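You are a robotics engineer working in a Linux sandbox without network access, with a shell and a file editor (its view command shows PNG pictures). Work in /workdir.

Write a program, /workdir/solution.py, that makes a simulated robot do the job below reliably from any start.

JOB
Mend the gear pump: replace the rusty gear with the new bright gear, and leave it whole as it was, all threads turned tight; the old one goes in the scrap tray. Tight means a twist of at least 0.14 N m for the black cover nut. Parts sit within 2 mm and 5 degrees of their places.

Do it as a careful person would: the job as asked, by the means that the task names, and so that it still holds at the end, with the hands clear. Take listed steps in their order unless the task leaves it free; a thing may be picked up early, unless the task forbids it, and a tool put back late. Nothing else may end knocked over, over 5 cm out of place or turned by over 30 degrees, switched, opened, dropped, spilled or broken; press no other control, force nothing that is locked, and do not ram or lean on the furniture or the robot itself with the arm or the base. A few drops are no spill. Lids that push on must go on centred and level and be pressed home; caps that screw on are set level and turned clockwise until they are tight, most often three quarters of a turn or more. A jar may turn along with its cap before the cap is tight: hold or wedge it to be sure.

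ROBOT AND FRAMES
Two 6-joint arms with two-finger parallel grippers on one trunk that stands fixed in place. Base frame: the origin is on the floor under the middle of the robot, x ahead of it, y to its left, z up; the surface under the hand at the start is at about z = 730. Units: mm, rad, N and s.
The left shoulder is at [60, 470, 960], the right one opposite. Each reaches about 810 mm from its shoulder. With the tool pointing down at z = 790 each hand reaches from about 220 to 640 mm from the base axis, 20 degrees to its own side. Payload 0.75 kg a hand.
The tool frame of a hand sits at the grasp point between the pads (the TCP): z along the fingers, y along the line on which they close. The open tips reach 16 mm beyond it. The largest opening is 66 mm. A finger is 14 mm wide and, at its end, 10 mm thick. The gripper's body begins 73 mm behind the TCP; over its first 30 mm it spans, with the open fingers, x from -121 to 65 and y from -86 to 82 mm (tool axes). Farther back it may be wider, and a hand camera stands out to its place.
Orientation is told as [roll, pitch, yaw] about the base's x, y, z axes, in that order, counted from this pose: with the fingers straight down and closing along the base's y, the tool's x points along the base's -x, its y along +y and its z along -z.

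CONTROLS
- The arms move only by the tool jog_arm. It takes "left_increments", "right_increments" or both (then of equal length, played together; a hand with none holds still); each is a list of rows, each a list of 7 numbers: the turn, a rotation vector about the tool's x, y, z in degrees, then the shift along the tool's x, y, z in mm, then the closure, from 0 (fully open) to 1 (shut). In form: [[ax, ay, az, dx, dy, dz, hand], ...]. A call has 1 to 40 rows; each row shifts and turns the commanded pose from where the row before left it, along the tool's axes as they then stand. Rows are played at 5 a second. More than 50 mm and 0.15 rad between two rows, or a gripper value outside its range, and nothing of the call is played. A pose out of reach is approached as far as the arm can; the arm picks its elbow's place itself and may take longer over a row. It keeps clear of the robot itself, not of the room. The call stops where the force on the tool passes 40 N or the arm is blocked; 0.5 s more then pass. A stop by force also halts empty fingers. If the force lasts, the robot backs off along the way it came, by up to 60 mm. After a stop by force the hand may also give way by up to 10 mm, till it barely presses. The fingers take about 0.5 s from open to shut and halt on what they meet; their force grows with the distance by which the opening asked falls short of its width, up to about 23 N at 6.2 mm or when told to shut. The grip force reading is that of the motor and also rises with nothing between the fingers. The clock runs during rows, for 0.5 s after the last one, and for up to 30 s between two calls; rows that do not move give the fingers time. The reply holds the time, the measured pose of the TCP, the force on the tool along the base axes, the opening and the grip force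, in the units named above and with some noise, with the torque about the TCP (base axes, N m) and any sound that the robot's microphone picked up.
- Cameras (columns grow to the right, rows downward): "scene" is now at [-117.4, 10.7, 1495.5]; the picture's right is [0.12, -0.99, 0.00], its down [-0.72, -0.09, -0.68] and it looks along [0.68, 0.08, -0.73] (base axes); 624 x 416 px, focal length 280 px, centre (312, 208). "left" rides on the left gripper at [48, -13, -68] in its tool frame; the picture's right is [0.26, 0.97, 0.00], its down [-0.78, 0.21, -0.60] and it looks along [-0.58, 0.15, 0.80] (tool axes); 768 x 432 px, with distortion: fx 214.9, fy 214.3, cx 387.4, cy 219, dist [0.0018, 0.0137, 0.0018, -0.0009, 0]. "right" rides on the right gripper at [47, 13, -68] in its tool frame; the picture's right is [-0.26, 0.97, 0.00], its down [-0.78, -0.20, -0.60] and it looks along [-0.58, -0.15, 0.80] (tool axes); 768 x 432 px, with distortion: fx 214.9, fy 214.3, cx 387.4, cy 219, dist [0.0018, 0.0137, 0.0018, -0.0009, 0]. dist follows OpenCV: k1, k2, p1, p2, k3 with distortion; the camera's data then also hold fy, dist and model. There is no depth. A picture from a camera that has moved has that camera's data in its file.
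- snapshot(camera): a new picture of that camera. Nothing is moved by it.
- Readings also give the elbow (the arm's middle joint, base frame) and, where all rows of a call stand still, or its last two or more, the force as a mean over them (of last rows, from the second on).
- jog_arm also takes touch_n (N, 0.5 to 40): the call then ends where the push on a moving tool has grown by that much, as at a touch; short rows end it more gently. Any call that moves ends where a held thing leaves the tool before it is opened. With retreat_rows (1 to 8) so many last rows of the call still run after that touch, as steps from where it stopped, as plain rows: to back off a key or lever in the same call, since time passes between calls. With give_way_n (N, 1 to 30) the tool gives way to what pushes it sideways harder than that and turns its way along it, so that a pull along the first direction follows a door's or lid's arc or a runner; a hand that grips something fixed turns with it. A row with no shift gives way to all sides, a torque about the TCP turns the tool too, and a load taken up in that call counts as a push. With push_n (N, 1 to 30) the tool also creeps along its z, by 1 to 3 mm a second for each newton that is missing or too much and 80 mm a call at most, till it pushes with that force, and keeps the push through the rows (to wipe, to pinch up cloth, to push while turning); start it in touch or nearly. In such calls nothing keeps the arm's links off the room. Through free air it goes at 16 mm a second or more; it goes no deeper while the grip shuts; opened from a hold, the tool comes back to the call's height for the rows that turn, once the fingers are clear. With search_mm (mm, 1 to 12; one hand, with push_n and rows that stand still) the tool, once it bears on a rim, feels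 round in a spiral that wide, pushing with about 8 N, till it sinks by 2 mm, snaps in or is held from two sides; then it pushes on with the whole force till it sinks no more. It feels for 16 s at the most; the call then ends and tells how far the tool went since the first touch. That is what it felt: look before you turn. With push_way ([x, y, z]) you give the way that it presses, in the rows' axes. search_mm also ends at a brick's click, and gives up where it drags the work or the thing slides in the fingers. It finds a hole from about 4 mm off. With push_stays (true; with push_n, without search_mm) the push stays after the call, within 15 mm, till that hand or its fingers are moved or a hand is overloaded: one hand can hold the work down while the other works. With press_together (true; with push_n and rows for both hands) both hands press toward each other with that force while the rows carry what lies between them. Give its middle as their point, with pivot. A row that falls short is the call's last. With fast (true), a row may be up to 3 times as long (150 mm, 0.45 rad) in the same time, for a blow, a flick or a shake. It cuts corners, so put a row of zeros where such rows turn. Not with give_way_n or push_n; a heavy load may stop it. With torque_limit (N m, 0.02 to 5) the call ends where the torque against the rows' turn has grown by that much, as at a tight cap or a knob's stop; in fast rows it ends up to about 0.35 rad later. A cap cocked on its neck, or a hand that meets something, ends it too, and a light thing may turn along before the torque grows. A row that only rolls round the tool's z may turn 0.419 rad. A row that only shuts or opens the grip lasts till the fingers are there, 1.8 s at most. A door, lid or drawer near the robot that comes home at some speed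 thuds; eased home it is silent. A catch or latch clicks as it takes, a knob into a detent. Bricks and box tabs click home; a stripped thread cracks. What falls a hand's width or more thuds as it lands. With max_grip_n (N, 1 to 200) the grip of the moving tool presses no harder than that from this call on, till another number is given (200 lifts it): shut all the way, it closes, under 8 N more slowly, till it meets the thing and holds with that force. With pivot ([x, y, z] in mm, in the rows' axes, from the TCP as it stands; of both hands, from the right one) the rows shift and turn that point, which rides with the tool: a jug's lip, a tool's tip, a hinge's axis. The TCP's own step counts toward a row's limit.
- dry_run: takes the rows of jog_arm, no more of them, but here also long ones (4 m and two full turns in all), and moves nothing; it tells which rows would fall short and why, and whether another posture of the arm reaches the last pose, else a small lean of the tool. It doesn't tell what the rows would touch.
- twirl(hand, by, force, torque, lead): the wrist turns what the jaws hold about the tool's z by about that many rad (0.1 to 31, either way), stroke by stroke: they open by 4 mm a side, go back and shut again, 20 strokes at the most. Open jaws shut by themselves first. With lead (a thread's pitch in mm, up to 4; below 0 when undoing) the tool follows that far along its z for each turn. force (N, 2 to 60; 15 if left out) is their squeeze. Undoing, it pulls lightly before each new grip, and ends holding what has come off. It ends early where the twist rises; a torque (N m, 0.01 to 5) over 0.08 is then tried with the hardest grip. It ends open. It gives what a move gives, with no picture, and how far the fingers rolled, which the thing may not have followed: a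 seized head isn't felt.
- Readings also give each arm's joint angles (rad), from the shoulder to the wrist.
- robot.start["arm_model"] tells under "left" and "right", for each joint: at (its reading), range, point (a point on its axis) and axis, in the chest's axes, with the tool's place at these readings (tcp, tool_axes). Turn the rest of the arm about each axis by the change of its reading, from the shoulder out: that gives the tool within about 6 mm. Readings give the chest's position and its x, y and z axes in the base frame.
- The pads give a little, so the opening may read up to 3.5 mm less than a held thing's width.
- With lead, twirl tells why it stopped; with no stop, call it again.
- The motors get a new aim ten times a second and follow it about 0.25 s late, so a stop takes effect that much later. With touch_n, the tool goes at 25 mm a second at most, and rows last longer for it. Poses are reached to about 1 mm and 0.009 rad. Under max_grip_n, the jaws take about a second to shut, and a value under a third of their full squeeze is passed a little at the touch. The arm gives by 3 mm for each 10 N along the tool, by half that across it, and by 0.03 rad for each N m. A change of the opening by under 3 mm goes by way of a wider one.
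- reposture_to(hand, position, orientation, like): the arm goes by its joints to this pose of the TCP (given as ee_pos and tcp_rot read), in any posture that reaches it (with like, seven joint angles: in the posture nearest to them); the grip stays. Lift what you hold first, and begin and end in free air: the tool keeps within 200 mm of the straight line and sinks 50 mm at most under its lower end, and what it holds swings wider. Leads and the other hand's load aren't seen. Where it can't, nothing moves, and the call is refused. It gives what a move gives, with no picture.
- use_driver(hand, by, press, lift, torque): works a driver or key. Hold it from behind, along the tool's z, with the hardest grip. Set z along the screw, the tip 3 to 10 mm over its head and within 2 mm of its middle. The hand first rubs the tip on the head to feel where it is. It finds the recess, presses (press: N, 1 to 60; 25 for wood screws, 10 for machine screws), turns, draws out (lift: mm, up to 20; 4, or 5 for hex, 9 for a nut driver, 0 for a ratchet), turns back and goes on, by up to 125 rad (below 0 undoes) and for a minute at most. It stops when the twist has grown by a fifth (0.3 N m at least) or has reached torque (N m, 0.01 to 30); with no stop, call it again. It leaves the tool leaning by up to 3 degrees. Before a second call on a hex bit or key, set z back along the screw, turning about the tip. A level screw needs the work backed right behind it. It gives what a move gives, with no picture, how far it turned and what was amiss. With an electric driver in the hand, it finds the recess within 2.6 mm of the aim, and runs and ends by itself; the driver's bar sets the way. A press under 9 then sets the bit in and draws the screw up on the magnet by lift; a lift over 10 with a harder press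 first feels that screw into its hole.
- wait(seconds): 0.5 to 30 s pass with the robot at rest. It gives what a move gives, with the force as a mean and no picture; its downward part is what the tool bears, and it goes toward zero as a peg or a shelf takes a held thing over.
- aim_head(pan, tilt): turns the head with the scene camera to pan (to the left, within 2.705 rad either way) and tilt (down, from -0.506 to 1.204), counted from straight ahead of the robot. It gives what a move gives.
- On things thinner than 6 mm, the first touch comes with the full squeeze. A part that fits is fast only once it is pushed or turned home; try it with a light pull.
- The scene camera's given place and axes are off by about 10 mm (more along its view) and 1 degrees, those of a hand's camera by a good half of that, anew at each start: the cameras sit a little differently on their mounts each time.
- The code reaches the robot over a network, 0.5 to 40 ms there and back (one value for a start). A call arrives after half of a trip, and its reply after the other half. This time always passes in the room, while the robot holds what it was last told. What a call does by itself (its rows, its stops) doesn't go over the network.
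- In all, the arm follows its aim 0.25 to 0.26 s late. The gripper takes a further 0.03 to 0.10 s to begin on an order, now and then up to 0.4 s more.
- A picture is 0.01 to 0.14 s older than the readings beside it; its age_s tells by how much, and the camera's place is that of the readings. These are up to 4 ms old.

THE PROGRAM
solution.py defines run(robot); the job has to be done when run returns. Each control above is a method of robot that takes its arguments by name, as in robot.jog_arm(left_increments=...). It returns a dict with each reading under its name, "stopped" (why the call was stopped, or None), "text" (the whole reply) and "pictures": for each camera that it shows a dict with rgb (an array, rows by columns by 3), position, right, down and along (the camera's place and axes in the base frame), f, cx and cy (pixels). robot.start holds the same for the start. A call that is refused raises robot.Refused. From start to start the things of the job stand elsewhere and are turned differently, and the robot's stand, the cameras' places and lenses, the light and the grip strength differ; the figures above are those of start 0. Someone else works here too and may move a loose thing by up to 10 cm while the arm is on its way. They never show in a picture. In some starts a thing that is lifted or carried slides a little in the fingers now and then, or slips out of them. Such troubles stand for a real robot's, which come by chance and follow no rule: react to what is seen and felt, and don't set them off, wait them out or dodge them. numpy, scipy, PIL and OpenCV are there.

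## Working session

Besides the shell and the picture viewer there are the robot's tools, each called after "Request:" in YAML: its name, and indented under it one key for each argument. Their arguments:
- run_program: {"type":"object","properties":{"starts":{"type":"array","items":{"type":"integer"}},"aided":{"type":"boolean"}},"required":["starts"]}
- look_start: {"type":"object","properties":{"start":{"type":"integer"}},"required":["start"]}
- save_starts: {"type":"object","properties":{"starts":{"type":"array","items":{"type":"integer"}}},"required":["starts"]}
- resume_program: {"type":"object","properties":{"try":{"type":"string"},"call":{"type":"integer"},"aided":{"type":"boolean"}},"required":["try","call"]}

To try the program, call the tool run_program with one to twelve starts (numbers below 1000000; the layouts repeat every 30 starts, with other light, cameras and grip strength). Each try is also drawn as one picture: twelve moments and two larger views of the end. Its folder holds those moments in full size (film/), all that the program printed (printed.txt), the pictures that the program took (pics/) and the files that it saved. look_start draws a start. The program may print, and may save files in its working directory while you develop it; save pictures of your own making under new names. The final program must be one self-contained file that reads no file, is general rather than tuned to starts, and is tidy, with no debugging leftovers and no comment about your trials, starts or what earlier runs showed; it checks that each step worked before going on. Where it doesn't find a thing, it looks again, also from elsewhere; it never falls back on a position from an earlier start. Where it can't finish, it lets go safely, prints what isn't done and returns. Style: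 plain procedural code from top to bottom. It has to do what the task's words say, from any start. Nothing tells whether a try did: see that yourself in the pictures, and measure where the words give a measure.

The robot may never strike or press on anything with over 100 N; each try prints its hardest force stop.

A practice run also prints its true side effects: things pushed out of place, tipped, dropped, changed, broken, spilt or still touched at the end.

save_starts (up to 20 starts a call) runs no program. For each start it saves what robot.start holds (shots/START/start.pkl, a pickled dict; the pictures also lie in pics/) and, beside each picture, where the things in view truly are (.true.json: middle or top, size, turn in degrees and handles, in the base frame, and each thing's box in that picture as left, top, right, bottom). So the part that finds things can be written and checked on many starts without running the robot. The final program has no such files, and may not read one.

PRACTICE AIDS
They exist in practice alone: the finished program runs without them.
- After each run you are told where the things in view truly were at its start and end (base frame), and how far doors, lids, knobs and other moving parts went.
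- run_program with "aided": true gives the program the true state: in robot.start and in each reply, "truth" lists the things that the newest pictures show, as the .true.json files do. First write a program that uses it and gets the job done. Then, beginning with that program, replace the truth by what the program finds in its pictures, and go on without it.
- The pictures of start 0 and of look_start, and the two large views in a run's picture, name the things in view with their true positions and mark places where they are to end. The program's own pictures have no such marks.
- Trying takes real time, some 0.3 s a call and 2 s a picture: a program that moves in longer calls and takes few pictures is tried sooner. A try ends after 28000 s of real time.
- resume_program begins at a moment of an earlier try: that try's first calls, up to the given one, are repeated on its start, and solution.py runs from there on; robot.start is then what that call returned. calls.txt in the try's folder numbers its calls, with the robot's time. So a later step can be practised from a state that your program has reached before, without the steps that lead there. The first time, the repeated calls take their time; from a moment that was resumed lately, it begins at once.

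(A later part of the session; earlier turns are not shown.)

```bash
cd /workdir; cat src/a_base.py
```

```text
"""Swap the rusty gear of the gear pump for the bright one."""
import cv2
import numpy as np
from numpy.linalg import inv, norm
from scipy.ndimage import gaussian_filter1d
from scipy.spatial.transform import Rotation as Rot

JOINTS = [0, 1, 3, 4, 5, 6]
OPENING = 66.0
SHAKE = np.array([0.4, 2.5, 2.0, 0.2, 0.3, 0.2])    # what it costs to turn each joint back
DOWN = np.diag([-1.0, 1.0, -1.0])

LINK = {}
WORLD = {}
HAND = {'left': {}, 'right': {}}


class Trouble(Exception):
    pass


# ---------------------------------------------------------------- geometry

def frame(place=(0, 0, 0), axes=np.eye(3)):
    m = np.eye(4)
    m[:3, :3], m[:3, 3] = axes, place
    return m


def turn(vector):
    return cv2.Rodrigues(np.asarray(vector, float))[0]


def flat(x, y, z=0.0, yaw=0.0):
    return frame((x, y, z), turn((0, 0, yaw)))


def nudge(six):
    return frame(six[:3], turn(six[3:]))


def six_of(m):
    return np.r_[m[:3, 3], Rot.from_matrix(m[:3, :3]).as_rotvec()]


def put(m, points):
    return np.asarray(points, float) @ m[:3, :3].T + m[:3, 3]


def yaw_of(m):
    return np.arctan2(-m[0, 1], m[1, 1])


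def tilt_of(m):
    return np.arccos(min(abs(m[2, 2]), 1))


def wrap(angle, period=2 * np.pi):
    return (angle + period / 2) % period - period / 2


def gap(goal, now):
    """Shift and turn, in base axes, that take one pose to another."""
    return np.r_[goal[:3, 3] - now[:3, 3], Rot.from_matrix(goal[:3, :3] @ now[:3, :3].T).as_rotvec()]


def apart(a, b):
    return norm(gap(a, b) * (1, 1, 1, 50, 50, 50))


def shifted(m, by):
    return frame(by) @ m


def robust_fit(misses, guess, spread, rounds=5):
    """Parameters near zero, within about their spread, that make the misses small; far ones count less."""
    x = np.array(guess, float)
    for _ in range(rounds):
        miss = misses(x)
        slopes = np.array([misses(x + d) - miss for d in np.diag(spread * 1e-4)]).T * 1e4
        weight = 1 / (1 + miss ** 2 / 4)
        x -= spread * np.linalg.solve(slopes.T @ (slopes * weight[:, None]) + np.eye(len(x)),
                                      slopes.T @ (weight * miss) + x / spread)
    return x


def raised(m, by):
    return shifted(m, (0, 0, by))


def at_height(m, z):
    return raised(m, z - m[2, 3])


def hand_pose(place, yaw):
    return frame(place, turn((0, 0, yaw)) @ DOWN)


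def pitch(lean):
    """A lean of the hand towards its camera's side."""
    return frame(axes=turn((0, -lean, 0)))


# ---------------------------------------------------------------- arms

def call(name, **args):
    reply = getattr(LINK['robot'], name)(**args)
    note(reply)
    return reply


def note(reply):
    for h, hand in HAND.items():
        if h + '_joint angles' in reply:
            hand['q'] = np.array(reply[h + '_joint angles'])[JOINTS]
            hand['width'] = reply[h + '_grip_width']
            hand['squeeze'] = reply[h + '_grasp_force']
            hand['force'] = np.array(reply[h + '_ft_force'])
            hand['torque'] = np.array(reply[h + '_wrist_torque'])


def set_up(robot):
    LINK['robot'] = robot
    WORLD.clear()
    start = robot.start
    chest = frame(start['chest position'], np.array(start['chest axes']).T)
    note(start)
    for h, hand in HAND.items():
        model = start['arm_model'][h]
        axes = np.array(model['axis'])[JOINTS] @ chest[:3, :3].T
        hand.update(at=np.array(model['at'])[JOINTS], range=np.array(model['range'])[JOINTS],
                    points=put(chest, np.array(model['point'])[JOINTS]), axes=axes / norm(axes, axis=1)[:, None],
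                    rest=chest @ frame(model['tcp'], Rot.from_matrix(np.array(model['tool_axes']).T).as_matrix()),
                    offsets=np.zeros(6), fix=np.eye(4), way=np.zeros(6), stuck=0, closure=0.0, views=[], load=None)
        hand['aim'] = hand['q'].copy()


def forward(h, q, slopes=False):
    hand, m, axes, points = HAND[h], np.eye(4), [], []
    for axis, point, angle in zip(hand['axes'], hand['points'], q - hand['at']):
        axes.append(m[:3, :3] @ axis)
        points.append(put(m, point))
        r = turn(axis * angle)
        m = m @ frame(point - r @ point, r)
    m = m @ hand['rest']
    if slopes:
        return m, np.vstack([np.cross(axes, m[:3, 3] - np.array(points)).T, np.array(axes).T])
    return m


def tool(h):
    """Where the hand truly is."""
    hand = HAND[h]
    return hand['fix'] @ forward(h, hand['q'] + hand['offsets'])


def joints_for(h, pose, near):
    """Joint readings at which the hand is truly at this pose, or None. The wrist's roll may be past its stop."""
    hand = HAND[h]
    goal, q = inv(hand['fix']) @ pose, near + hand['offsets']
    for _ in range(40):
        now, slopes = forward(h, q, True)
        step = np.linalg.lstsq(slopes, gap(goal, now), rcond=None)[0]
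        q = q + step * min(1.0, 0.25 / (abs(step).max() + 1e-12))
        if abs(step).max() < 1e-5:
            q = q - hand['offsets']
            inside = (q > hand['range'][:, 0] + 0.03) & (q < hand['range'][:, 1] - 0.03)
            return q if inside[:5].all() else None
    return None


def outward(h, place):
    way = np.r_[place[:2] - HAND[h]['points'][0, :2], 0]
    return way / norm(way)


def reaches(h, pose, spare=8.0):
    return joints_for(h, shifted(pose, outward(h, pose[:3, 3]) * spare), HAND[h]['at']) is not None


def leaned(h, pose, angle, pivot=0.0):
    """The pose with the fingers tipped away from the shoulder, about a point so far ahead of them."""
    point = put(pose, (0, 0, pivot))
    spin = turn(np.cross(outward(h, point), (0, 0, 1)) * angle)
    return frame(point - spin @ point, spin) @ pose


def within_reach(h, pose, pivot=0.0, most=0.75):
    """The pose, leaned no more than the arm needs to get there, or None."""
    for angle in np.arange(0, most, 0.025):
        if reaches(h, leaned(h, pose, angle, pivot)):
            return leaned(h, pose, angle, pivot)
    return None


def dead_band(h, q):
    """Middle and half width of the range by which a motor's aim can differ from its joint at rest."""
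    out = norm(forward(h, q)[:2, 3] - HAND[h]['points'][0, :2])
    return np.array([0, -3.2e-5 * out, 0.002, 0, -0.003, 0]), np.array([0.003, 0.004 + 3.5e-5 * out, 0.008, 0.0015, 0.003, 0.003])


def rows_through(h, aims):
    hand = HAND[h]
    rows, marks, before = [], [], hand['aim']
    for aim in aims:
        whole = six_of(inv(forward(h, before)) @ forward(h, aim))
        parts = int(max(norm(whole[:3]) / 44, norm(whole[3:]) / 0.135, abs(aim - before).max() / 0.5)) + 1
        for mark in np.linspace(before, aim, parts + 1)[1:]:
            step = six_of(inv(forward(h, marks[-1] if marks else before)) @ forward(h, mark))
            rows.append([float(v) for v in (*np.degrees(step[3:]), *step[:3], hand['closure'])])
            marks.append(mark)
        before = aim
    return rows, marks


def send(h, rows, aim, **options):
    hand = HAND[h]
    stopped = call('jog_arm', **{h + '_increments': rows}, **options)['stopped']
    if stopped:
        hand['aim'], hand['way'] = hand['q'].copy(), np.zeros(6)
    else:
        hand['aim'] = aim
    return stopped


def play(h, aims, width=None, rest=1, **options):
    """Send the motors through these joint aims. Gives the reason if the move was stopped."""
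    hand = HAND[h]
    if width is not None:
        hand['closure'] = float(np.clip(1 - width / OPENING, 0, 1))
    rows, marks = rows_through(h, list(aims) + [aims[-1] if len(aims) else hand['aim']] * rest)
    for k in range(0, len(rows), 40):
        stopped = send(h, rows[k:k + 40], marks[k:k + 40][-1], **options)
        if stopped:
            return stopped
    return None


def recall_aim(h, sliding, trust):
    """A joint that slides freely sits at the edge of its dead band, which tells where its aim really is."""
    hand = HAND[h]
    middle, half = dead_band(h, hand['q'])
    hand['aim'] = hand['aim'] + trust * sliding * (hand['q'] + middle + hand['way'] * half - hand['aim'])


def plan(h, poses, step):
    now, path = tool(h), [HAND[h]['q']]
    for pose in poses:
        whole = gap(pose, now)
        parts = int(max(norm(whole[:3]) / step, norm(whole[3:]) / min(0.12, step * 0.006))) + 1
        for k in range(1, parts + 1):
            between = frame(now[:3, 3] + whole[:3] * k / parts, turn(whole[3:] * k / parts) @ now[:3, :3])
            q = joints_for(h, between, path[-1])
            if q is None and k < parts and within_reach(h, between) is not None:
                q = joints_for(h, within_reach(h, between), path[-1])
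            if q is None:
                raise Trouble('the %s hand cannot reach %s' % (h, pose[:3, 3].round()))
            path.append(q)
        unwind = np.clip(wrap(path[-1][5]), -3.0, 3.0) - path[-1][5] if abs(path[-1][5]) > 3.15 else 0.0
        for k in range(parts):
            path[k - parts] = path[k - parts] + np.r_[np.zeros(5), unwind * (k + 1) / parts]
            path[k - parts][5] = np.clip(path[k - parts][5], -3.0, 3.0)
        now = pose
    return path[1:]


def glide(h, *poses, step=30.0, free=True, **options):
    """Move in straight lines through true poses, leading each joint by its dead band."""
    hand = HAND[h]
    q, aim, way, run, aims = hand['q'], hand['aim'], hand['way'], np.zeros(6), []
    for goal in plan(h, poses, step):
        middle, half = dead_band(h, goal)
        moves = abs(goal - q) > 0.0012
        sign = np.where(moves, np.sign(goal - q), way)
        run = np.where(sign == way, run, 0) + abs(goal - q) * moves
        way, q = sign, np.where(moves, goal, q)
        aim = np.where(moves, goal + middle + way * half, aim)
        aims.append(aim)
    hand['way'], hand['stuck'] = way, 0
    stopped = play(h, aims, rest=2, **options)
    if free and not stopped:
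        recall_aim(h, run > 0.03, 0.7)
    return stopped


def trim(h, error, allowed):
    """One small step against an error. Turning a joint back shakes the whole hand, so it is done only where it pays."""
    hand = HAND[h]
    slopes = forward(h, hand['q'] + hand['offsets'], True)[1] / allowed[:, None]
    best = None
    for used in (np.arange(1, 64)[:, None] >> np.arange(6)) % 2 == 1:
        step = np.zeros(6)
        step[used] = np.linalg.lstsq(slopes[:, used], error / allowed, rcond=None)[0]
        cost = norm(slopes @ step - error / allowed) ** 2 + (used * (0.05 + SHAKE * (step * hand['way'] <= 0))).sum()
        if best is None or cost < best[0]:
            best = cost, used, step
    _, used, step = best
    way = np.where(used, np.sign(step), hand['way'])
    extra = np.where(way == hand['way'], 0.2 * hand['stuck'], 0.75 * abs(way - hand['way'])) * way * dead_band(h, hand['q'])[1]
    before, hand['way'] = hand['q'], way
    stopped = play(h, [hand['aim'] + used * (0.85 * step + extra)])
    hand['stuck'] = used & (hand['q'] == before) & (abs(step) > 0.001)
    if not stopped:
        recall_aim(h, (hand['q'] - before) * way > 0.003, 0.3)
    return stopped


def settle(h, pose, across=0.5, along=3.0, tilt=0.015, tries=10):
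    allowed = np.array([across, across, along, tilt, tilt, tilt])
    for _ in range(tries):
        error = gap(pose, tool(h))
        if abs(error / allowed).max() < 1:
            return True
        if trim(h, error, allowed):
            return False
    return abs(gap(pose, tool(h)) / allowed).max() < 1


def sink(h, pose, step=3.0, press=5.0, across=0.5, tilt=0.008, slant=np.zeros(2)):
    """Go down to a pose step by step, straight or at a slant. Tells whether something was met on the way."""
    hand, allowed = HAND[h], np.array([across, across, 1.0, tilt, tilt, tilt])
    free, stalls = hand['force'][2], 0
    for _ in range(int((tool(h)[2, 3] - pose[2, 3]) / step) + 14):
        before, error = tool(h)[2, 3], gap(pose, tool(h))
        if error[2] > -0.8:
            return False
        error[:3] += np.r_[slant, 1] * max(-error[2] - step, 0)
        if trim(h, error, allowed):
            return True
        stalls = stalls + 1 if before - tool(h)[2, 3] < 0.3 * -error[2] else 0
        if hand['force'][2] > free + press and before - tool(h)[2, 3] < 0.8 * -error[2] or stalls > 5:
            return True
        if hand['force'][2] < free + 3 and not stalls:
            free = (free + hand['force'][2]) / 2
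    return True


def slacken(h, pose=None, width=None, push=0.0):
    """Leave the joints slack where they are, or draw them gently towards a pose; push is in mm, downward."""
    hand = HAND[h]
    middle, half = dead_band(h, hand['q'])
    goal = None if pose is None else joints_for(h, pose, hand['q'])
    goal = hand['q'] if goal is None else np.r_[goal[:5], hand['q'][5]]
    draw = np.clip((goal - hand['q']) * (0.5, 3, 0.7, 0.3, 0.3, 0), -0.7 * half, 0.7 * half)
    draw[1] -= push / forward(h, hand['q'], True)[1][2, 1]
    hand['way'], hand['stuck'] = np.zeros(6), 0
    play(h, [hand['aim']] * 2 * (width is not None) + [goal + middle + draw], width=width, rest=0)


def jaws(h, width, rest=3, **options):
    play(h, [], width=width, rest=rest, **options)
    return HAND[h]['width']


def wrist_sense(h):
    return -np.sign(HAND[h]['axes'][5] @ HAND[h]['rest'][:3, 2])


def roll(h, angle, pace=0.4, **options):
    """Turn the wrist alone, counter-clockwise as seen from above."""
    hand, count = HAND[h], int(abs(angle) / pace) + 1
    rows = [[0, 0, float(-np.degrees(angle) / count), 0, 0, 0, hand['closure']]] * count
    hand['way'] = np.r_[hand['way'][:5], np.sign(angle) * wrist_sense(h)]
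    return send(h, rows, hand['aim'] + np.eye(6)[5] * angle * wrist_sense(h), **options)
```

```bash
cd /workdir; cat src/b_see.py
```

```text
# ---------------------------------------------------------------- pictures

def snap(camera):
    picture = call('snapshot', camera=camera)['pictures'][camera]
    return dict(picture, image=np.asarray(picture['rgb'], np.float32))


def project(picture, points):
    depth = np.maximum(points[..., 2], 1e-3)
    x, y = points[..., 0] / depth, points[..., 1] / depth
    k1, k2, p1, p2, k3 = picture.get('dist', np.zeros(5))
    r2 = np.minimum(x * x + y * y, 9)
    s = 1 + r2 * (k1 + r2 * (k2 + r2 * k3))
    return np.stack([picture['f'] * (x * s + 2 * p1 * x * y + p2 * (r2 + 2 * x * x)) + picture['cx'],
                     picture.get('fy', picture['f']) * (y * s + p1 * (r2 + 2 * y * y) + 2 * p2 * x * y) + picture['cy']], -1)


def sample(image, pixels):
    spots = pixels.reshape(-1, 2).astype(np.float32)
    count = len(spots)
    spots = np.vstack([spots, np.zeros((1000 - count % 1000, 2), np.float32)]).reshape(-1, 1000, 2)
    values = cv2.remap(image, spots[..., 0], spots[..., 1], cv2.INTER_LINEAR, borderMode=cv2.BORDER_REPLICATE)
    return values.reshape((-1,) + image.shape[2:])[:count].reshape(pixels.shape[:-1] + image.shape[2:])


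def clear_of(mask, pixels, border=5):
    ok = ((pixels > border) & (pixels < np.array(mask.shape[::-1]) - border - 1)).all(-1)
    index = pixels.round().astype(int) * ok[..., None]
    return ok & (mask[index[..., 1], index[..., 0]] == 0)


def blot(mask, picture, points):
    """Mark the outline of a convex thing, given in the camera's axes."""
    points = points[points[:, 2] > 0.25 * np.hypot(points[:, 0], points[:, 1])]
    if len(points) > 2:
        cv2.fillConvexPoly(mask, cv2.convexHull(project(picture, points).round().astype(np.int32)), 1)


def plan_view(picture, view, centre, half, scale):
    """The picture laid on the level plane through a point: rows run along x, columns along y."""
    ticks = np.arange(-half, half + scale / 2, scale)
    grid = np.stack(np.meshgrid(ticks, ticks, [0.0], indexing='ij'), -1)[:, :, 0] + centre
    points = put(view, grid)
    pixels = project(picture, points)
    seen = (points[..., 2] > 0.3 * norm(points[..., :2], axis=-1)) & clear_of(picture['hidden'], pixels, 2)
    return sample(picture['image'], pixels), seen, grid


def soft(x):
    return 1 / (1 + np.exp(-np.clip(x, -30, 30)))


def yellowness(c):
    return (np.minimum(c[..., 0], 1.3 * c[..., 1]) - c[..., 2]) / (c[..., 0] + 12)


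def gold(c):
    return soft((yellowness(c) - 0.5) / 0.04)


def yellow(c):
    return soft(((c[..., 1] - c[..., 2]) / (c[..., 0] + 12) - 0.46) / 0.03)


def blue(c):
    return soft(((c[..., 2] - c[..., 0]) / (c[..., 2] + 12) - 0.35) / 0.05)


def red(c):
    return soft((c[..., 0] / (c[..., 1:].max(-1) + 8) - 2.1) / 0.1)


def teal(c):
    return soft((c[..., 2] / (c[..., 0] + 4) - 1.25) / 0.05) * (c[..., 2] < 1.55 * c[..., 1])


def brighter(a, b, ratio, spread):
    return soft((a.sum(-1) / (b.sum(-1) + 10) - ratio) / spread)


EDGES = {
    'any': lambda inner, outer: 1.0,
    'gold': lambda inner, outer: gold(inner) * (1 - gold(outer)),
    'blue': lambda inner, outer: blue(inner) * (1 - blue(outer)),
    'red': lambda inner, outer: red(inner) * (1 - red(outer)),
    'dark': lambda inner, outer: brighter(outer, inner, 1.35, 0.08),
    'label': lambda inner, outer: 2 * soft((np.minimum(yellowness(inner), yellowness(outer)) - 0.35) / 0.04),
    'plate': lambda inner, outer: (soft((outer[..., 0] / (inner[..., 0] + 3) - 1.25) / 0.08)
                                   * (1 - gold(outer)) * (1 - blue(inner)) * (1 - blue(outer))),
}


def rounded_box(half_x, half_y, radius, step=3.5):
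    """Points round a rectangle with round corners, and their outward normals."""
    points, normals = [], []
    for k, (corner, side) in enumerate(zip(((1, 1), (-1, 1), (-1, -1), (1, -1)), ((0, 1), (-1, 0), (0, -1), (1, 0)))):
        angles = (k + (np.arange(6 if radius else 0) + 0.5) / 6) * np.pi / 2
        normals.append(np.c_[np.cos(angles), np.sin(angles)])
        points.append(np.multiply(corner, (half_x - radius, half_y - radius)) + radius * normals[-1])
        length = (half_y if k % 2 else half_x) - max(radius, 1.5)
        along = np.linspace(-length, length, int(2 * length / step) + 2)
        points.append(np.multiply(side, (half_x, half_y)) + np.outer(along, (-side[1], side[0])))
        normals.append(np.tile(side, (len(along), 1)))
    return np.vstack(points), np.vstack(normals)


def circle(radius, centre=(0, 0), count=16):
    angles = np.arange(count) * 2 * np.pi / count
    normals = np.c_[np.cos(angles), np.sin(angles)]
    return np.asarray(centre)[:2] + radius * normals, normals


def prism(shape, low, high):
    points = shape[0]
    return np.vstack([np.c_[points, np.full(len(points), z)] for z in (low, high)])


def silhouette(shape, low, high, eye):
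    """Outline of an upright prism seen from above: points, tangents and outward directions."""
    points, normals = shape
    near = ((eye[:2] - points) * normals).sum(1) > 0
    return (np.c_[points, np.where(near, low, high)], np.c_[-normals[:, 1], normals[:, 0], np.zeros(len(points))],
            np.c_[normals, np.where(near, -1, 1) * (high > low)])


def face(shape, z):
    return silhouette(shape, z, z, np.zeros(3))


def hull(corners, view):
    """Outline of a convex thing from any side: points, tangents and outward directions."""
    seen = put(view, corners)
    ring = corners[cv2.convexHull(np.float32(seen[:, :2] / np.maximum(seen[:, 2:], 1)), returnPoints=False)[:, 0]]
    sides, step = np.roll(ring, -1, axis=0) - ring, np.ptp(corners, axis=0).sum() / 30
    marks = [(k, share) for k, side in enumerate(sides) for count in [int(norm(side) / step + 0.7)]
             for share in (np.arange(count) + 1) / (count + 1)]
    points = np.array([ring[k] + share * sides[k] for k, share in marks])
    return points, np.array([sides[k] / norm(sides[k]) for k, _ in marks]), points - corners.mean(0)


def moved(shape, by):
    return shape[0] + by, shape[1]


def joined(*shapes):
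    return tuple(np.vstack(part) for part in zip(*shapes))


def repeated(points, normals, count):
    """A shape made of one piece, turned round its middle so many times."""
    turns = [turn((0, 0, k * 2 * np.pi / count))[:2, :2].T for k in range(count)]
    normals = np.array(normals) / norm(normals, axis=1)[:, None]
    return joined(*[(np.array(points) @ r, normals @ r) for r in turns])


def edge_pixels(picture, view, points, tangents, outward):
    pixels = project(picture, put(view, points))
    along = project(picture, put(view, points + 0.05 * tangents)) - pixels
    normals = np.c_[along[:, 1], -along[:, 0]] / (norm(along, axis=1)[:, None] + 1e-12)
    out = project(picture, put(view, points + 0.05 * outward)) - pixels
    return pixels, normals * np.where((normals * out).sum(1) < 0, -1, 1)[:, None]


def edge_field(colours, seen):
    """Each pixel's edge as a complex number of twice its direction; strong edges have the length 1."""
    rows, columns = np.gradient(cv2.GaussianBlur(np.log(colours + 20), (0, 0), 1.1), axis=(0, 1))
    field = ((rows + 1j * columns) ** 2).sum(2)
    return (field * seen / (abs(field) + 0.002)).astype(np.complex64)


def match(picture, view, centre, half, scale, shape, yaws):
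    """How well a flat shape's outline fits the picture's edges at each place of a level plane, and at which turn."""
    size = int(norm(shape[0], axis=1).max() / scale) + 2
    colours, seen, grid = plan_view(picture, view, centre, half + size * scale, scale)
    field, scores = edge_field(colours, seen), []
    for yaw in yaws:
        spin = np.exp(1j * yaw)
        spots = shape[0] @ (1, 1j) * spin / scale
        kernel = np.zeros((2 * size + 1, 2 * size + 1), np.complex64)
        np.add.at(kernel, (spots.real.round().astype(int) + size, spots.imag.round().astype(int) + size),
                  (shape[1] @ (1, 1j) * spin) ** 2 / len(spots))
        scores.append(sum(cv2.filter2D(part(field).copy(), -1, part(kernel).copy()) for part in (np.real, np.imag)))
    scores, inside = np.array(scores), (slice(size, -size), slice(size, -size))
    return scores.max(0)[inside], np.array(yaws)[scores.argmax(0)][inside], grid[inside]


def peaks(score, size, least, most):
    found = (score == cv2.dilate(score, np.ones((size, size), np.uint8))) & (score > least)
    return np.argwhere(found)[np.argsort(-score[found])[:most]]


def patches(mask, grid):
    """Middle, direction, length, breadth and area of each patch of a plan view's mask."""
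    for contour in cv2.findContours(mask.astype(np.uint8), cv2.RETR_EXTERNAL, cv2.CHAIN_APPROX_NONE)[0]:
        points = grid[contour[:, 0, 1], contour[:, 0, 0], :2].astype(np.float32)
        middle, size, angle = cv2.minAreaRect(points)
        yaw = wrap(np.radians(angle) + (size[0] > size[1]) * np.pi / 2, np.pi)
        yield middle, yaw, max(size), min(size), cv2.contourArea(cv2.convexHull(points))


def opened(mask, size):
    return cv2.morphologyEx(mask.astype(np.uint8), cv2.MORPH_OPEN, np.ones((size, size), np.uint8))


def find_patch(picture, view, centre, half, colour, length, breadth, slack):
    """Middle and direction of the patch of that colour and size, or None. Its long side lies along y."""
    colours, seen, grid = plan_view(picture, view, centre, half, 2.0)
    found = [(abs(long - length) + abs(short - breadth), *middle, yaw)
             for middle, yaw, long, short, area in patches(opened((colour(colours) > 0.5) & seen, 3), grid)
             if area > 0.45 * length * breadth]
    if not found or min(found)[0] > slack:
        return None
    _, x, y, yaw = min(found)
    return flat(x, y, centre[2], yaw)


def find_edges(image, pixels, normals, reach, kind):
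    steps = np.arange(-reach - 3, reach + 3.01, 0.5)
    across = np.c_[-normals[:, 1], normals[:, 0]]
    lines = pixels[:, None] + steps[None, :, None] * normals[:, None]
    profile = sum(sample(image, lines + k * across[:, None]) for k in (-1, 0, 1)) / 3
    slope = 2 * norm(gaussian_filter1d(profile, 1.4, order=1, axis=1), axis=2)
    middle = slope[:, 6:-6]
    score = ((middle >= slope[:, 5:-7]) & (middle > slope[:, 7:-5])) * np.minimum(middle, 12)
    score = score * EDGES[kind](profile[:, 1:-11], profile[:, 11:-1]) * np.exp(-0.5 * (steps[6:-6] / reach) ** 2)
    best, each = score.argmax(1), np.arange(len(pixels))
    a, b, c = (slope[each, best + k] for k in (5, 6, 7))
    offset = steps[best + 6] + 0.5 * np.clip(0.5 * (a - c) / np.minimum(a - 2 * b + c, -1e-6), -1, 1)
    return pixels + offset[:, None] * normals, score[each, best] > 1.5


def fit_edges(picture, view, model, spread, reaches):
    """Refine a thing's pose in the camera. Gives the pose, its information matrix and the share of edges met."""
    first, tiny = view, np.array([0.01, 0.01, 0.01, 1e-4, 1e-4, 1e-4])
    for reach in reaches:
        found = []
        for kind, lines, mask in model(view):
            pixels, normals = edge_pixels(picture, view, *lines)
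            edges, ok = find_edges(picture['image'], pixels, normals, reach, kind)
            seen = clear_of(mask, pixels) & (put(view, lines[0])[:, 2] > 15)
            found.append((lines[0][seen], edges[seen], normals[seen], (ok & clear_of(picture['hidden'], edges))[seen]))
        points, edges, normals, ok = (np.concatenate(part) for part in zip(*found))
        scale = max(0.4, reach / 5)
        for _ in range(4):
            miss = [((project(picture, put(view @ nudge(d), points)) - edges) * normals).sum(1)
                    for d in (np.zeros(6), *np.diag(tiny))]
            slopes = (np.array(miss[1:]) - miss[0]).T / tiny
            weight = ok / (scale ** 2 + miss[0] ** 2)
            info = slopes.T @ (slopes * weight[:, None])
            pull = slopes.T @ (weight * miss[0]) + six_of(inv(first) @ view) / spread ** 2
            view = view @ nudge(-np.linalg.solve(info + np.diag(1 / spread ** 2), pull))
    met = ok & (abs(miss[0]) < 0.8)
    picture['met'] = (points, edges, met)
    return view, info, met.sum() / max(len(met), 20)


# ---------------------------------------------------------------- the hands' cameras

def finger_lines(width):
    """The three edges of each finger that the hand's camera sees, in the tool's axes."""
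    for side in (-1, 1):
        inner = side * (width / 2 - 0.06)
        yield (8.5, inner + side * 2.08, 15.8), (0.201, side * 0.433, -1), np.arange(2, 34, 1.5), (1, side, 1)
        yield (8.5, inner, 15.8), (-1, 0, 0), np.linspace(2, 7.8, 8), (0, -0.3 * side, 1)
        yield (-1.3, inner, 15.8), (-0.363, side * 0.101, -1), np.arange(3, 44, 2.0), (-1, -side, 0)


def finger_edges(width):
    parts = [(start + np.outer(steps, way), np.tile(way, (len(steps), 1)), np.tile(out, (len(steps), 1)))
             for start, way, steps, out in finger_lines(width)]
    return [np.vstack(part) for part in zip(*parts)]


def hide_fingers(h, picture):
    mask = np.zeros(picture['image'].shape[:2], np.uint8)
    lines, steps = list(finger_lines(HAND[h]['width'])), np.arange(0, 75, 3.0)
    for side, outer, inner in ((-1, lines[0], lines[2]), (1, lines[3], lines[5])):
        points = np.vstack([start + np.outer(steps, way) for start, way, _, _ in (outer, inner)])
        points = put(inv(HAND[h]['mount']), points)
        pixels = project(picture, points[points[:, 2] > 0.3 * norm(points[:, :2], axis=1)])
        pixels = np.vstack([pixels, pixels[0] + (300 * side, 400), pixels[0] + (500 * side, 60)])
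        cv2.fillConvexPoly(mask, cv2.convexHull(pixels.round().astype(np.int32)), 1)
    picture['hidden'] = cv2.dilate(mask, np.ones((7, 7), np.uint8))


def hand_picture(h):
    picture = snap(h)
    hide_fingers(h, picture)
    return picture


def locate_camera(h, shots):
    """Find where the camera sits on the hand from pictures of the fingers at known openings."""
    side = 1 if h == 'left' else -1
    axes = Rot.from_matrix([[0.256 * side, -0.776, -0.577], [0.967, 0.205 * side, 0.153 * side], [0, -0.597, 0.803]])
    usual = frame((46.4, -12.5 * side, -67.6), axes.as_matrix())
    best = np.zeros(3)
    for step, count in ((2.4, 8), (0.8, 3)):
        ticks = np.arange(-count, count + 1) * step
        trials, score = best + np.stack(np.meshgrid(ticks, ticks, ticks), -1).reshape(-1, 3), 0
        for picture, width in shots:
            grey = cv2.GaussianBlur(np.log(picture['image'].mean(2) + 10), (0, 0), 1.5)
            lines = [part[::2] for part in finger_edges(width)]
            normals = edge_pixels(picture, inv(usual), *lines)[1] * (2 + step)
            pixels = project(picture, (lines[0][None] - (usual[:3, 3] + trials)[:, None]) @ usual[:3, :3])
            score = score + np.clip(sample(grey, pixels + normals) - sample(grey, pixels - normals), -0.3, 0.7).mean(1)
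        best = trials[score.argmax()]
    guess = np.r_[best, 0, 0, 0]

    def mount(x):
        return frame(usual[:3, 3] + x[:3], turn(x[3:]) @ usual[:3, :3])

    for reach in (5, 3, 2):
        found = []
        for picture, width in shots:
< truncated lines 317-365 >
...return name.split()[-1]


def middle_of(name, pose):
    return put(pose, (0, 0, KINDS[kind_of(name)]['height'] / 2))


def corners_of(name, pose):
    kind = KINDS[kind_of(name)]
    return put(pose, prism(kind['shape'], 0, kind['height']))


def foot_of(name, pose):
    """The point under a part's middle, at the height of its lowest corner."""
    return np.r_[middle_of(name, pose)[:2], corners_of(name, pose)[:, 2].min()]


def flip(name):
    """A part's frame as taken from its other face."""
    return frame((0, 0, KINDS[kind_of(name)]['height']), turn((0, np.pi, 0)))


def on_side(name):
    """The pose of a part that lies on its side at the origin, with its faces towards x and -x."""
    pose = frame(axes=turn((0, -np.pi / 2, 0)) @ turn((0, 0, np.pi / 6 * (kind_of(name) == 'nut'))))
    return shifted(pose, -foot_of(name, pose))


def period(name):
    return 2 * np.pi / KINDS[kind_of(name)]['turns']


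def part_model(kind, picture):
    height, mask = KINDS[kind]['height'], picture['hidden']

    def model(view):
        eye = inv(view)[:3, 3]
        if kind == 'nut':
            return [('dark', silhouette(HEXAGON, 0, height, eye), mask)]
        if kind == 'gear':
            return [('any', face(TEETH, height), mask)]
        if kind == 'tray':
            return [('red', face(RIM, height), mask)]
        if kind == 'housing':
            inner = joined(HOLES, POCKET)
            return [('blue', silhouette(OUTLINE, 0, height, eye), mask), ('blue', face((inner[0], -inner[1]), height), mask)]
        return [('gold', silhouette(OUTLINE, 0, height, eye), mask), ('label', face(LABEL, height), mask),
                ('dark', face(HOLES, height), mask)]
    return model


def gear_guesses(picture, view, centre, half):
    scale = 0.5 if half < 30 else 0.75
    score, yaws, grid = match(picture, view, centre + (0, 0, 28), half, scale, TEETH, np.arange(12) * TOOTH / 12)
    return [(score[i, j], flat(*grid[i, j, :2], centre[2], yaws[i, j])) for i, j in peaks(score, 41, 0.25, 4)]


def nut_guesses(picture, view, centre, half):
    colours, seen, grid = plan_view(picture, view, centre + (0, 0, 5.5), half + 20, 0.75)
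    grey = colours.max(2)
    dark = (grey < 0.5 * np.percentile(grey[seen], 70)) & seen if seen.any() else seen
    return [(area, flat(*middle, centre[2], yaw)) for middle, _, long, short, area in patches(opened(dark, 3), grid)
            if 11 < short and long < 30 and area > 100 for yaw in np.radians([0, 15, 30, 45])]


def guesses(kind, picture, view, centre, half):
    """Rough poses, each with its score, at which such a part may stand on the level plane through a point."""
    if kind in ('gear', 'nut'):
        return (gear_guesses if kind == 'gear' else nut_guesses)(picture, view, centre, half)
    top = centre + (0, 0, KINDS[kind]['height'])
    shape, colour = {'cover': (joined(OUTLINE, LABEL), gold), 'housing': (joined(OUTLINE, POCKET), blue), 'tray': (RIM, red)}[kind]
    score, yaws, grid = match(picture, view, top, half, 1.5, shape, np.arange(48) * np.pi / 48)
    colours, seen, _ = plan_view(picture, view, top, half, 1.5)
    score = score * np.minimum(cv2.blur(colour(colours) * seen, (41, 41)), 0.25)
    return [(score[i, j], flat(*grid[i, j, :2], centre[2], yaws[i, j] + flip))
            for i, j in peaks(score, 21, 0.03, 2) for flip in (0, np.pi)]


def is_rusty(picture, view):
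    teeth = np.vstack([circle(radius, count=10)[0] for radius in (11, 13, 15)]) @ turn((0, 0, TOOTH / 2))[:2, :2]
    colour = np.median(sample(picture['image'], project(picture, put(view, np.c_[teeth, np.full(30, 28)]))), axis=0)
    return colour[0] > 1.17 * colour[1]


def refined(name, picture, view, rough, spread):
    """Those of some rough poses that the part's edges bear out, each after the share of edges met, the best first."""
    kind, found = kind_of(name), []
    for guess in rough:
        seen, _, share = fit_edges(picture, view @ guess, part_model(kind, picture), spread,
                                   {'gear': (2, 2, 2), 'nut': (4, 2, 2)}.get(kind, (10, 6, 4, 2, 2)))
        pose = inv(view) @ seen
        if share > 0.6 and (kind != 'gear' or tilt_of(pose) > 0.2 or is_rusty(picture, seen) == (name == 'old gear')):
            found.append((share, pose))
    return sorted(found, key=lambda item: -item[0])


def see_part(name, picture, view, centre, half):
    """Poses at which a part stands upright on the level plane through a point."""
    kind = kind_of(name)
    spread = np.array([4, 4, 0.5, 0.004, 0.004, 0.3] if kind == 'nut' else [4, 4, 1.5, 0.004, 0.004, 0.08])
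    rough = [pose for _, pose in guesses(kind, picture, view, centre, half)]
    return [(share, flat(*pose[:3, 3], yaw_of(pose))) for share, pose in refined(name, picture, view, rough, spread)]


def likely_places(kind, picture, view, centre, half):
    """Where a level plane shows a slab's colour, or edges as dense as those of a gear's teeth."""
    colours, seen, grid = plan_view(picture, view, centre, half + 15, 1.0)
    if kind == 'gear':
        signs = abs(edge_field(colours, seen)) * (1 - blue(colours)) * (1 - gold(colours)) * (1 - red(colours))
    else:
        signs = (gold if kind == 'cover' else blue)(colours) * seen
    score = cv2.GaussianBlur(signs.astype(np.float32), (0, 0), KINDS[kind]['half'][1] * 0.45)
    return [grid[i, j] for i, j in peaks(score, 35, 0.25, 6 if kind == 'gear' else 2)]


def see_tumbled(name, picture, view, centre, half):
    """Poses at which a part lies askew, with its middle near the level plane through a point."""
    kind, rough = kind_of(name), []
    eye, height = inv(view)[:3, 3], KINDS[kind]['height']
    for place in likely_places(kind, picture, view, centre, half):
        for tilt in np.radians([0, 22, 45] if kind == 'gear' else [0, 17, 34]):
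            for heading in np.linspace(0, 2 * np.pi, int(20 * np.sin(tilt)) + 1, endpoint=False):
                plane = frame(place, turn(tilt * np.array([np.cos(heading), np.sin(heading), 0]))) @ flat(0, 0, -height / 2)
                if plane[:3, 2] @ (eye - place) > 0.45 * norm(eye - place):
                    rough += [(score, plane @ pose) for score, pose in guesses(kind, picture, view @ plane, np.zeros(3), 30)]
    rough = [pose for _, pose in sorted(rough, key=lambda item: -item[0])[:24]]
    found = refined(name, picture, view, rough, np.array([5, 5, 8, 0.15, 0.15, 0.08]))
    return [(share, pose) for share, pose in found if share > (0.78 if kind == 'gear' else 0.66)]


def see_on_side(name, picture, view, centre, half):
    """Poses at which a nut or a slab lies on its side on the level plane through a point."""
    kind, corners, found = kind_of(name), corners_of(name, on_side(name)), []
    if kind == 'nut':
        places, reaches = [pose[:3, 3] for _, pose in nut_guesses(picture, view, centre, half)[::4]], (4, 2, 2)
    else:
        places, reaches = likely_places(kind, picture, view, centre + (0, 0, 29), half), (16, 10, 6, 4, 2, 2)

    def model(view):
        return [({'nut': 'dark', 'housing': 'blue', 'cover': 'gold'}[kind], hull(corners, view), picture['hidden'])]

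    for place in places:
        for heading in np.arange(12) * np.pi / 12:
            seen, _, share = fit_edges(picture, view @ flat(*place[:2], centre[2], heading), model,
                                       np.array([10, 10, 0.5, 0.004, 0.004, 0.3]), reaches)
            pose = inv(view) @ seen
            if share > 0.8:
                found.append((share, flat(*pose[:3, 3], yaw_of(pose)) @ on_side(name)))
    return found


def see_lying(picture, view, centre, half):
    """Poses at which a gear may lie on its side on a level plane: blocks of parallel ribs that end on every side."""
    colours, seen, grid = plan_view(picture, view, centre + (0, 0, 19), half + 30, 1.0)
    field = edge_field(colours, seen) * (1 - blue(colours)) * (1 - gold(colours)) * (1 - red(colours))
    rows, columns = np.mgrid[-32:33:2, -32:33:2]
    headings, scores = np.arange(36) * np.pi / 36, []
    for heading in headings:
        along, across = rows * np.cos(heading) + columns * np.sin(heading), columns * np.cos(heading) - rows * np.sin(heading)
        boxes = [soft(2 * np.minimum(length - abs(along - a), breadth - abs(across - b))) for a, b, length, breadth in
                 ((0, 9, 14, 10), (0, -9, 14, 10), (22, 0, 5, 19), (-22, 0, 5, 19), (0, 27, 14, 4), (0, -27, 14, 4))]
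        ribs = cv2.pyrDown(np.maximum(-(field * np.complex64(np.exp(-2j * heading))).real, 0) ** 2)
        means = [cv2.filter2D(ribs, -1, box / box.sum()) for box in boxes]
        scores.append(np.sqrt(np.maximum(means[0] * means[1], 0)) - 0.6 * np.maximum(*means[2:4]) - 0.3 * np.maximum(*means[4:]))
    scores, found = np.array(scores), []
    for i, j in peaks(scores.max(0), 17, 0.2, 4):
        pose = flat(*grid[2 * i, 2 * j], headings[scores[:, i, j].argmax()])
        eye = inv(view @ pose)[:3, 3]
        found.append((scores[:, i, j].max(), pose @ flat(14 * eye[0] / eye[2], 0, -19) @ on_side('gear')))
    return found


def is_face_down(picture, view):
    """Whether the cover shows the two bores of its underside; None if their places are hidden."""
    bores, plain = (project(picture, put(view, face(shape, 15.6)[0]))
                    for shape in (joined(*[circle(2.5, shaft) for shaft in SHAFTS]), rounded_box(18, 28, 0)))
    if not clear_of(picture['hidden'], bores).all():
        return None
    #D say('bores', np.percentile(sample(picture['image'], bores)[:, 0], 70) / np.median(sample(picture['image'], plain)[:, 0]))
    return np.percentile(sample(picture['image'], bores)[:, 0], 70) < 0.7 * np.median(sample(picture['image'], plain)[:, 0])


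def see_load(h, picture):
    """Where the held part now is in the hand, or None. It may have slid towards the finger tips."""
    hand, best = HAND[h], None
    kind = kind_of(hand['load'])
    spread = np.array([0.8, 0.8, 1.2, 0.03, 0.03, 0.03] if kind == 'nut' else [2.5, 2.5, 2.5, 0.05, 0.05, 0.06])
    for slide in (0, 2, 4, -2, 6, 8, -4, 10, 12, 14, 16, 18, 20, 22, -7, -10, -13, -16):
        guess = inv(hand['mount']) @ shifted(hand['held'], (0, 0, slide))
        seen, _, share = fit_edges(picture, guess, part_model(kind, picture), spread, (4, 3, 2, 2))
        if share > (0.77 if slide and kind == 'nut' else 0.55) and (best is None or share > best[0] + 0.08):
            best = share, hand['mount'] @ seen
        if share > 0.85:
            break
    #D say('load', hand['load'], best and best[0], best and six_of(best[1] @ inv(hand['held']))[3:] * 57.3, best and best[1][:3, 3])


def load_mask(h, picture):
    hand, mask = HAND[h], np.zeros_like(picture['hidden'])
    if hand['load']:
        kind = KINDS[kind_of(hand['load'])]
        shape = rounded_box(kind['half'][0] + 2, kind['half'][1] + 2, min(kind['half'][0], 15))
        blot(mask, picture, put(inv(hand['mount']) @ hand['held'], prism(shape, -6, kind['height'] + 1)))
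    return mask


def pump_model(picture):
    on = WORLD['on pump']

    def model(view):
        eye, parts = inv(view)[:3, 3], []
        posts = picture['hidden'].copy()
        for stud in STUDS:
            blot(posts, picture, put(view, prism(circle(8.5 if 'cover' in on else 5, stud), HOUSING_TOP * ('housing' in on) + 15.6 * ('cover' in on), STUD_TOP + 2)))
        block = posts.copy()
        blot(block, picture, put(view, prism(rounded_box(30.5, 57, 13), TABLE + 8, COVER_TOP if 'housing' in on else 0)))
        parts.append(('plate', silhouette(PLATE, TABLE, TABLE + 8, eye), block))
        if 'housing' in on:
            lines = silhouette(OUTLINE, 0, HOUSING_TOP, eye)
            parts.append(('blue', [part[(lines[0][:, 2] == 0) | ('cover' not in on)] for part in lines], posts))
        if 'cover' in on:
            parts.append(('gold', silhouette(OUTLINE, HOUSING_TOP, COVER_TOP, eye), posts))
            parts.append(('label', face(LABEL, COVER_TOP), posts))
        return parts
    return model


def camera(h):
    return tool(h) @ HAND[h]['mount']


def calibrate():
    """Fit both arms' joint offsets, the cameras' seats and the pump's place to all views of the pump so far."""
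    hands = [(h, hand) for h, hand in HAND.items() if hand['views']]

    def misses(x):
        pump, parts = inv(flat(*(WORLD['pump guess'] + x[:4]))), []
        for (h, hand), own in zip(hands, x[4:].reshape(-1, 12)):
            mount = nudge(own[6:]) @ hand['finger mount']
            parts += [whiten @ six_of(pump @ forward(h, q + own[:6]) @ mount @ view) for q, view, whiten in hand['views']]
        return np.concatenate(parts)

    spread = np.r_[30, 30, 1.5, 0.1, ([0.05] * 6 + [0.5, 0.3, 0.7, 0.004, 0.004, 0.004]) * len(hands)]
    guess = np.concatenate([six_of(WORLD['pump'])[[0, 1, 2, 5]] - WORLD['pump guess']]
                           + [np.r_[hand['offsets'], six_of(hand['mount'] @ inv(hand['finger mount']))] for _, hand in hands])
    x = robust_fit(misses, guess, spread, 12 if len(hands[-1][1]['views']) < 4 else 4)
    WORLD['pump'] = flat(*(WORLD['pump guess'] + x[:4]))
    for (_, hand), own in zip(hands, x[4:].reshape(-1, 12)):
        hand.update(offsets=own[:6], mount=nudge(own[6:]) @ hand['finger mount'], fix=np.eye(4))


def look_at_pump(h, rough=False, learn=False):
    """Take a picture and correct the hand's pose by where the pump is seen."""
    hand, picture = HAND[h], hand_picture(h)
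    picture['hidden'] |= load_mask(h, picture)
    view = inv(camera(h)) @ WORLD['pump']
    if rough:
        cover = find_patch(picture, view, np.array([0, 0, COVER_TOP]), 130, gold, 113, 63, 50)
        if cover is None:
            return None
        view = view @ cover @ flat(0, 0, -COVER_TOP)
        for model in (lambda v: pump_model(picture)(v)[1:3], pump_model(picture)):
            view = fit_edges(picture, view, model, np.array([10, 10, 10, 0.06, 0.06, 0.06]), (15, 10, 6, 4, 3))[0]
    if learn:
        view, info, share = fit_edges(picture, view, pump_model(picture), np.array([3, 3, 3, 0.02, 0.02, 0.02]), (7, 4, 2, 2))
    else:
        view, info, share = fit_edges(picture, view, pump_model(picture), np.array([0.6, 0.6, 0.6, 0.003, 0.003, 0.003]), (3, 2, 2))
    picture['share'] = share
    if share < (0.68 if learn else 0.4):
        return None
    lever = inv(WORLD['pump']) @ tool(h)
    swing = np.eye(6)
    swing[:3, 3:] = np.cross(lever[:3, 3] + (0, 0, 60), np.eye(3)).T
    wobble = swing @ np.diag(np.array([0.3, 0.3, 0.5, 0.002, 0.002, 0.002]) ** 2) @ swing.T
    blur = 4 * inv(info + np.diag(1 / np.array([30, 30, 30, 0.3, 0.3, 0.3]) ** 2))
    if learn:
        hand['views'].append((hand['q'], view, inv(np.linalg.cholesky(blur + wobble))))
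        calibrate()
    hand['fix'] = np.eye(4)
    seen = six_of(inv(WORLD['pump']) @ camera(h) @ view)
    hand['fix'] = WORLD['pump'] @ inv(nudge(2 * wobble @ np.linalg.solve(2 * wobble + blur, seen))) @ inv(WORLD['pump'])
    picture['view'], picture['seen'] = inv(camera(h)) @ WORLD['pump'], seen
    return picture
```

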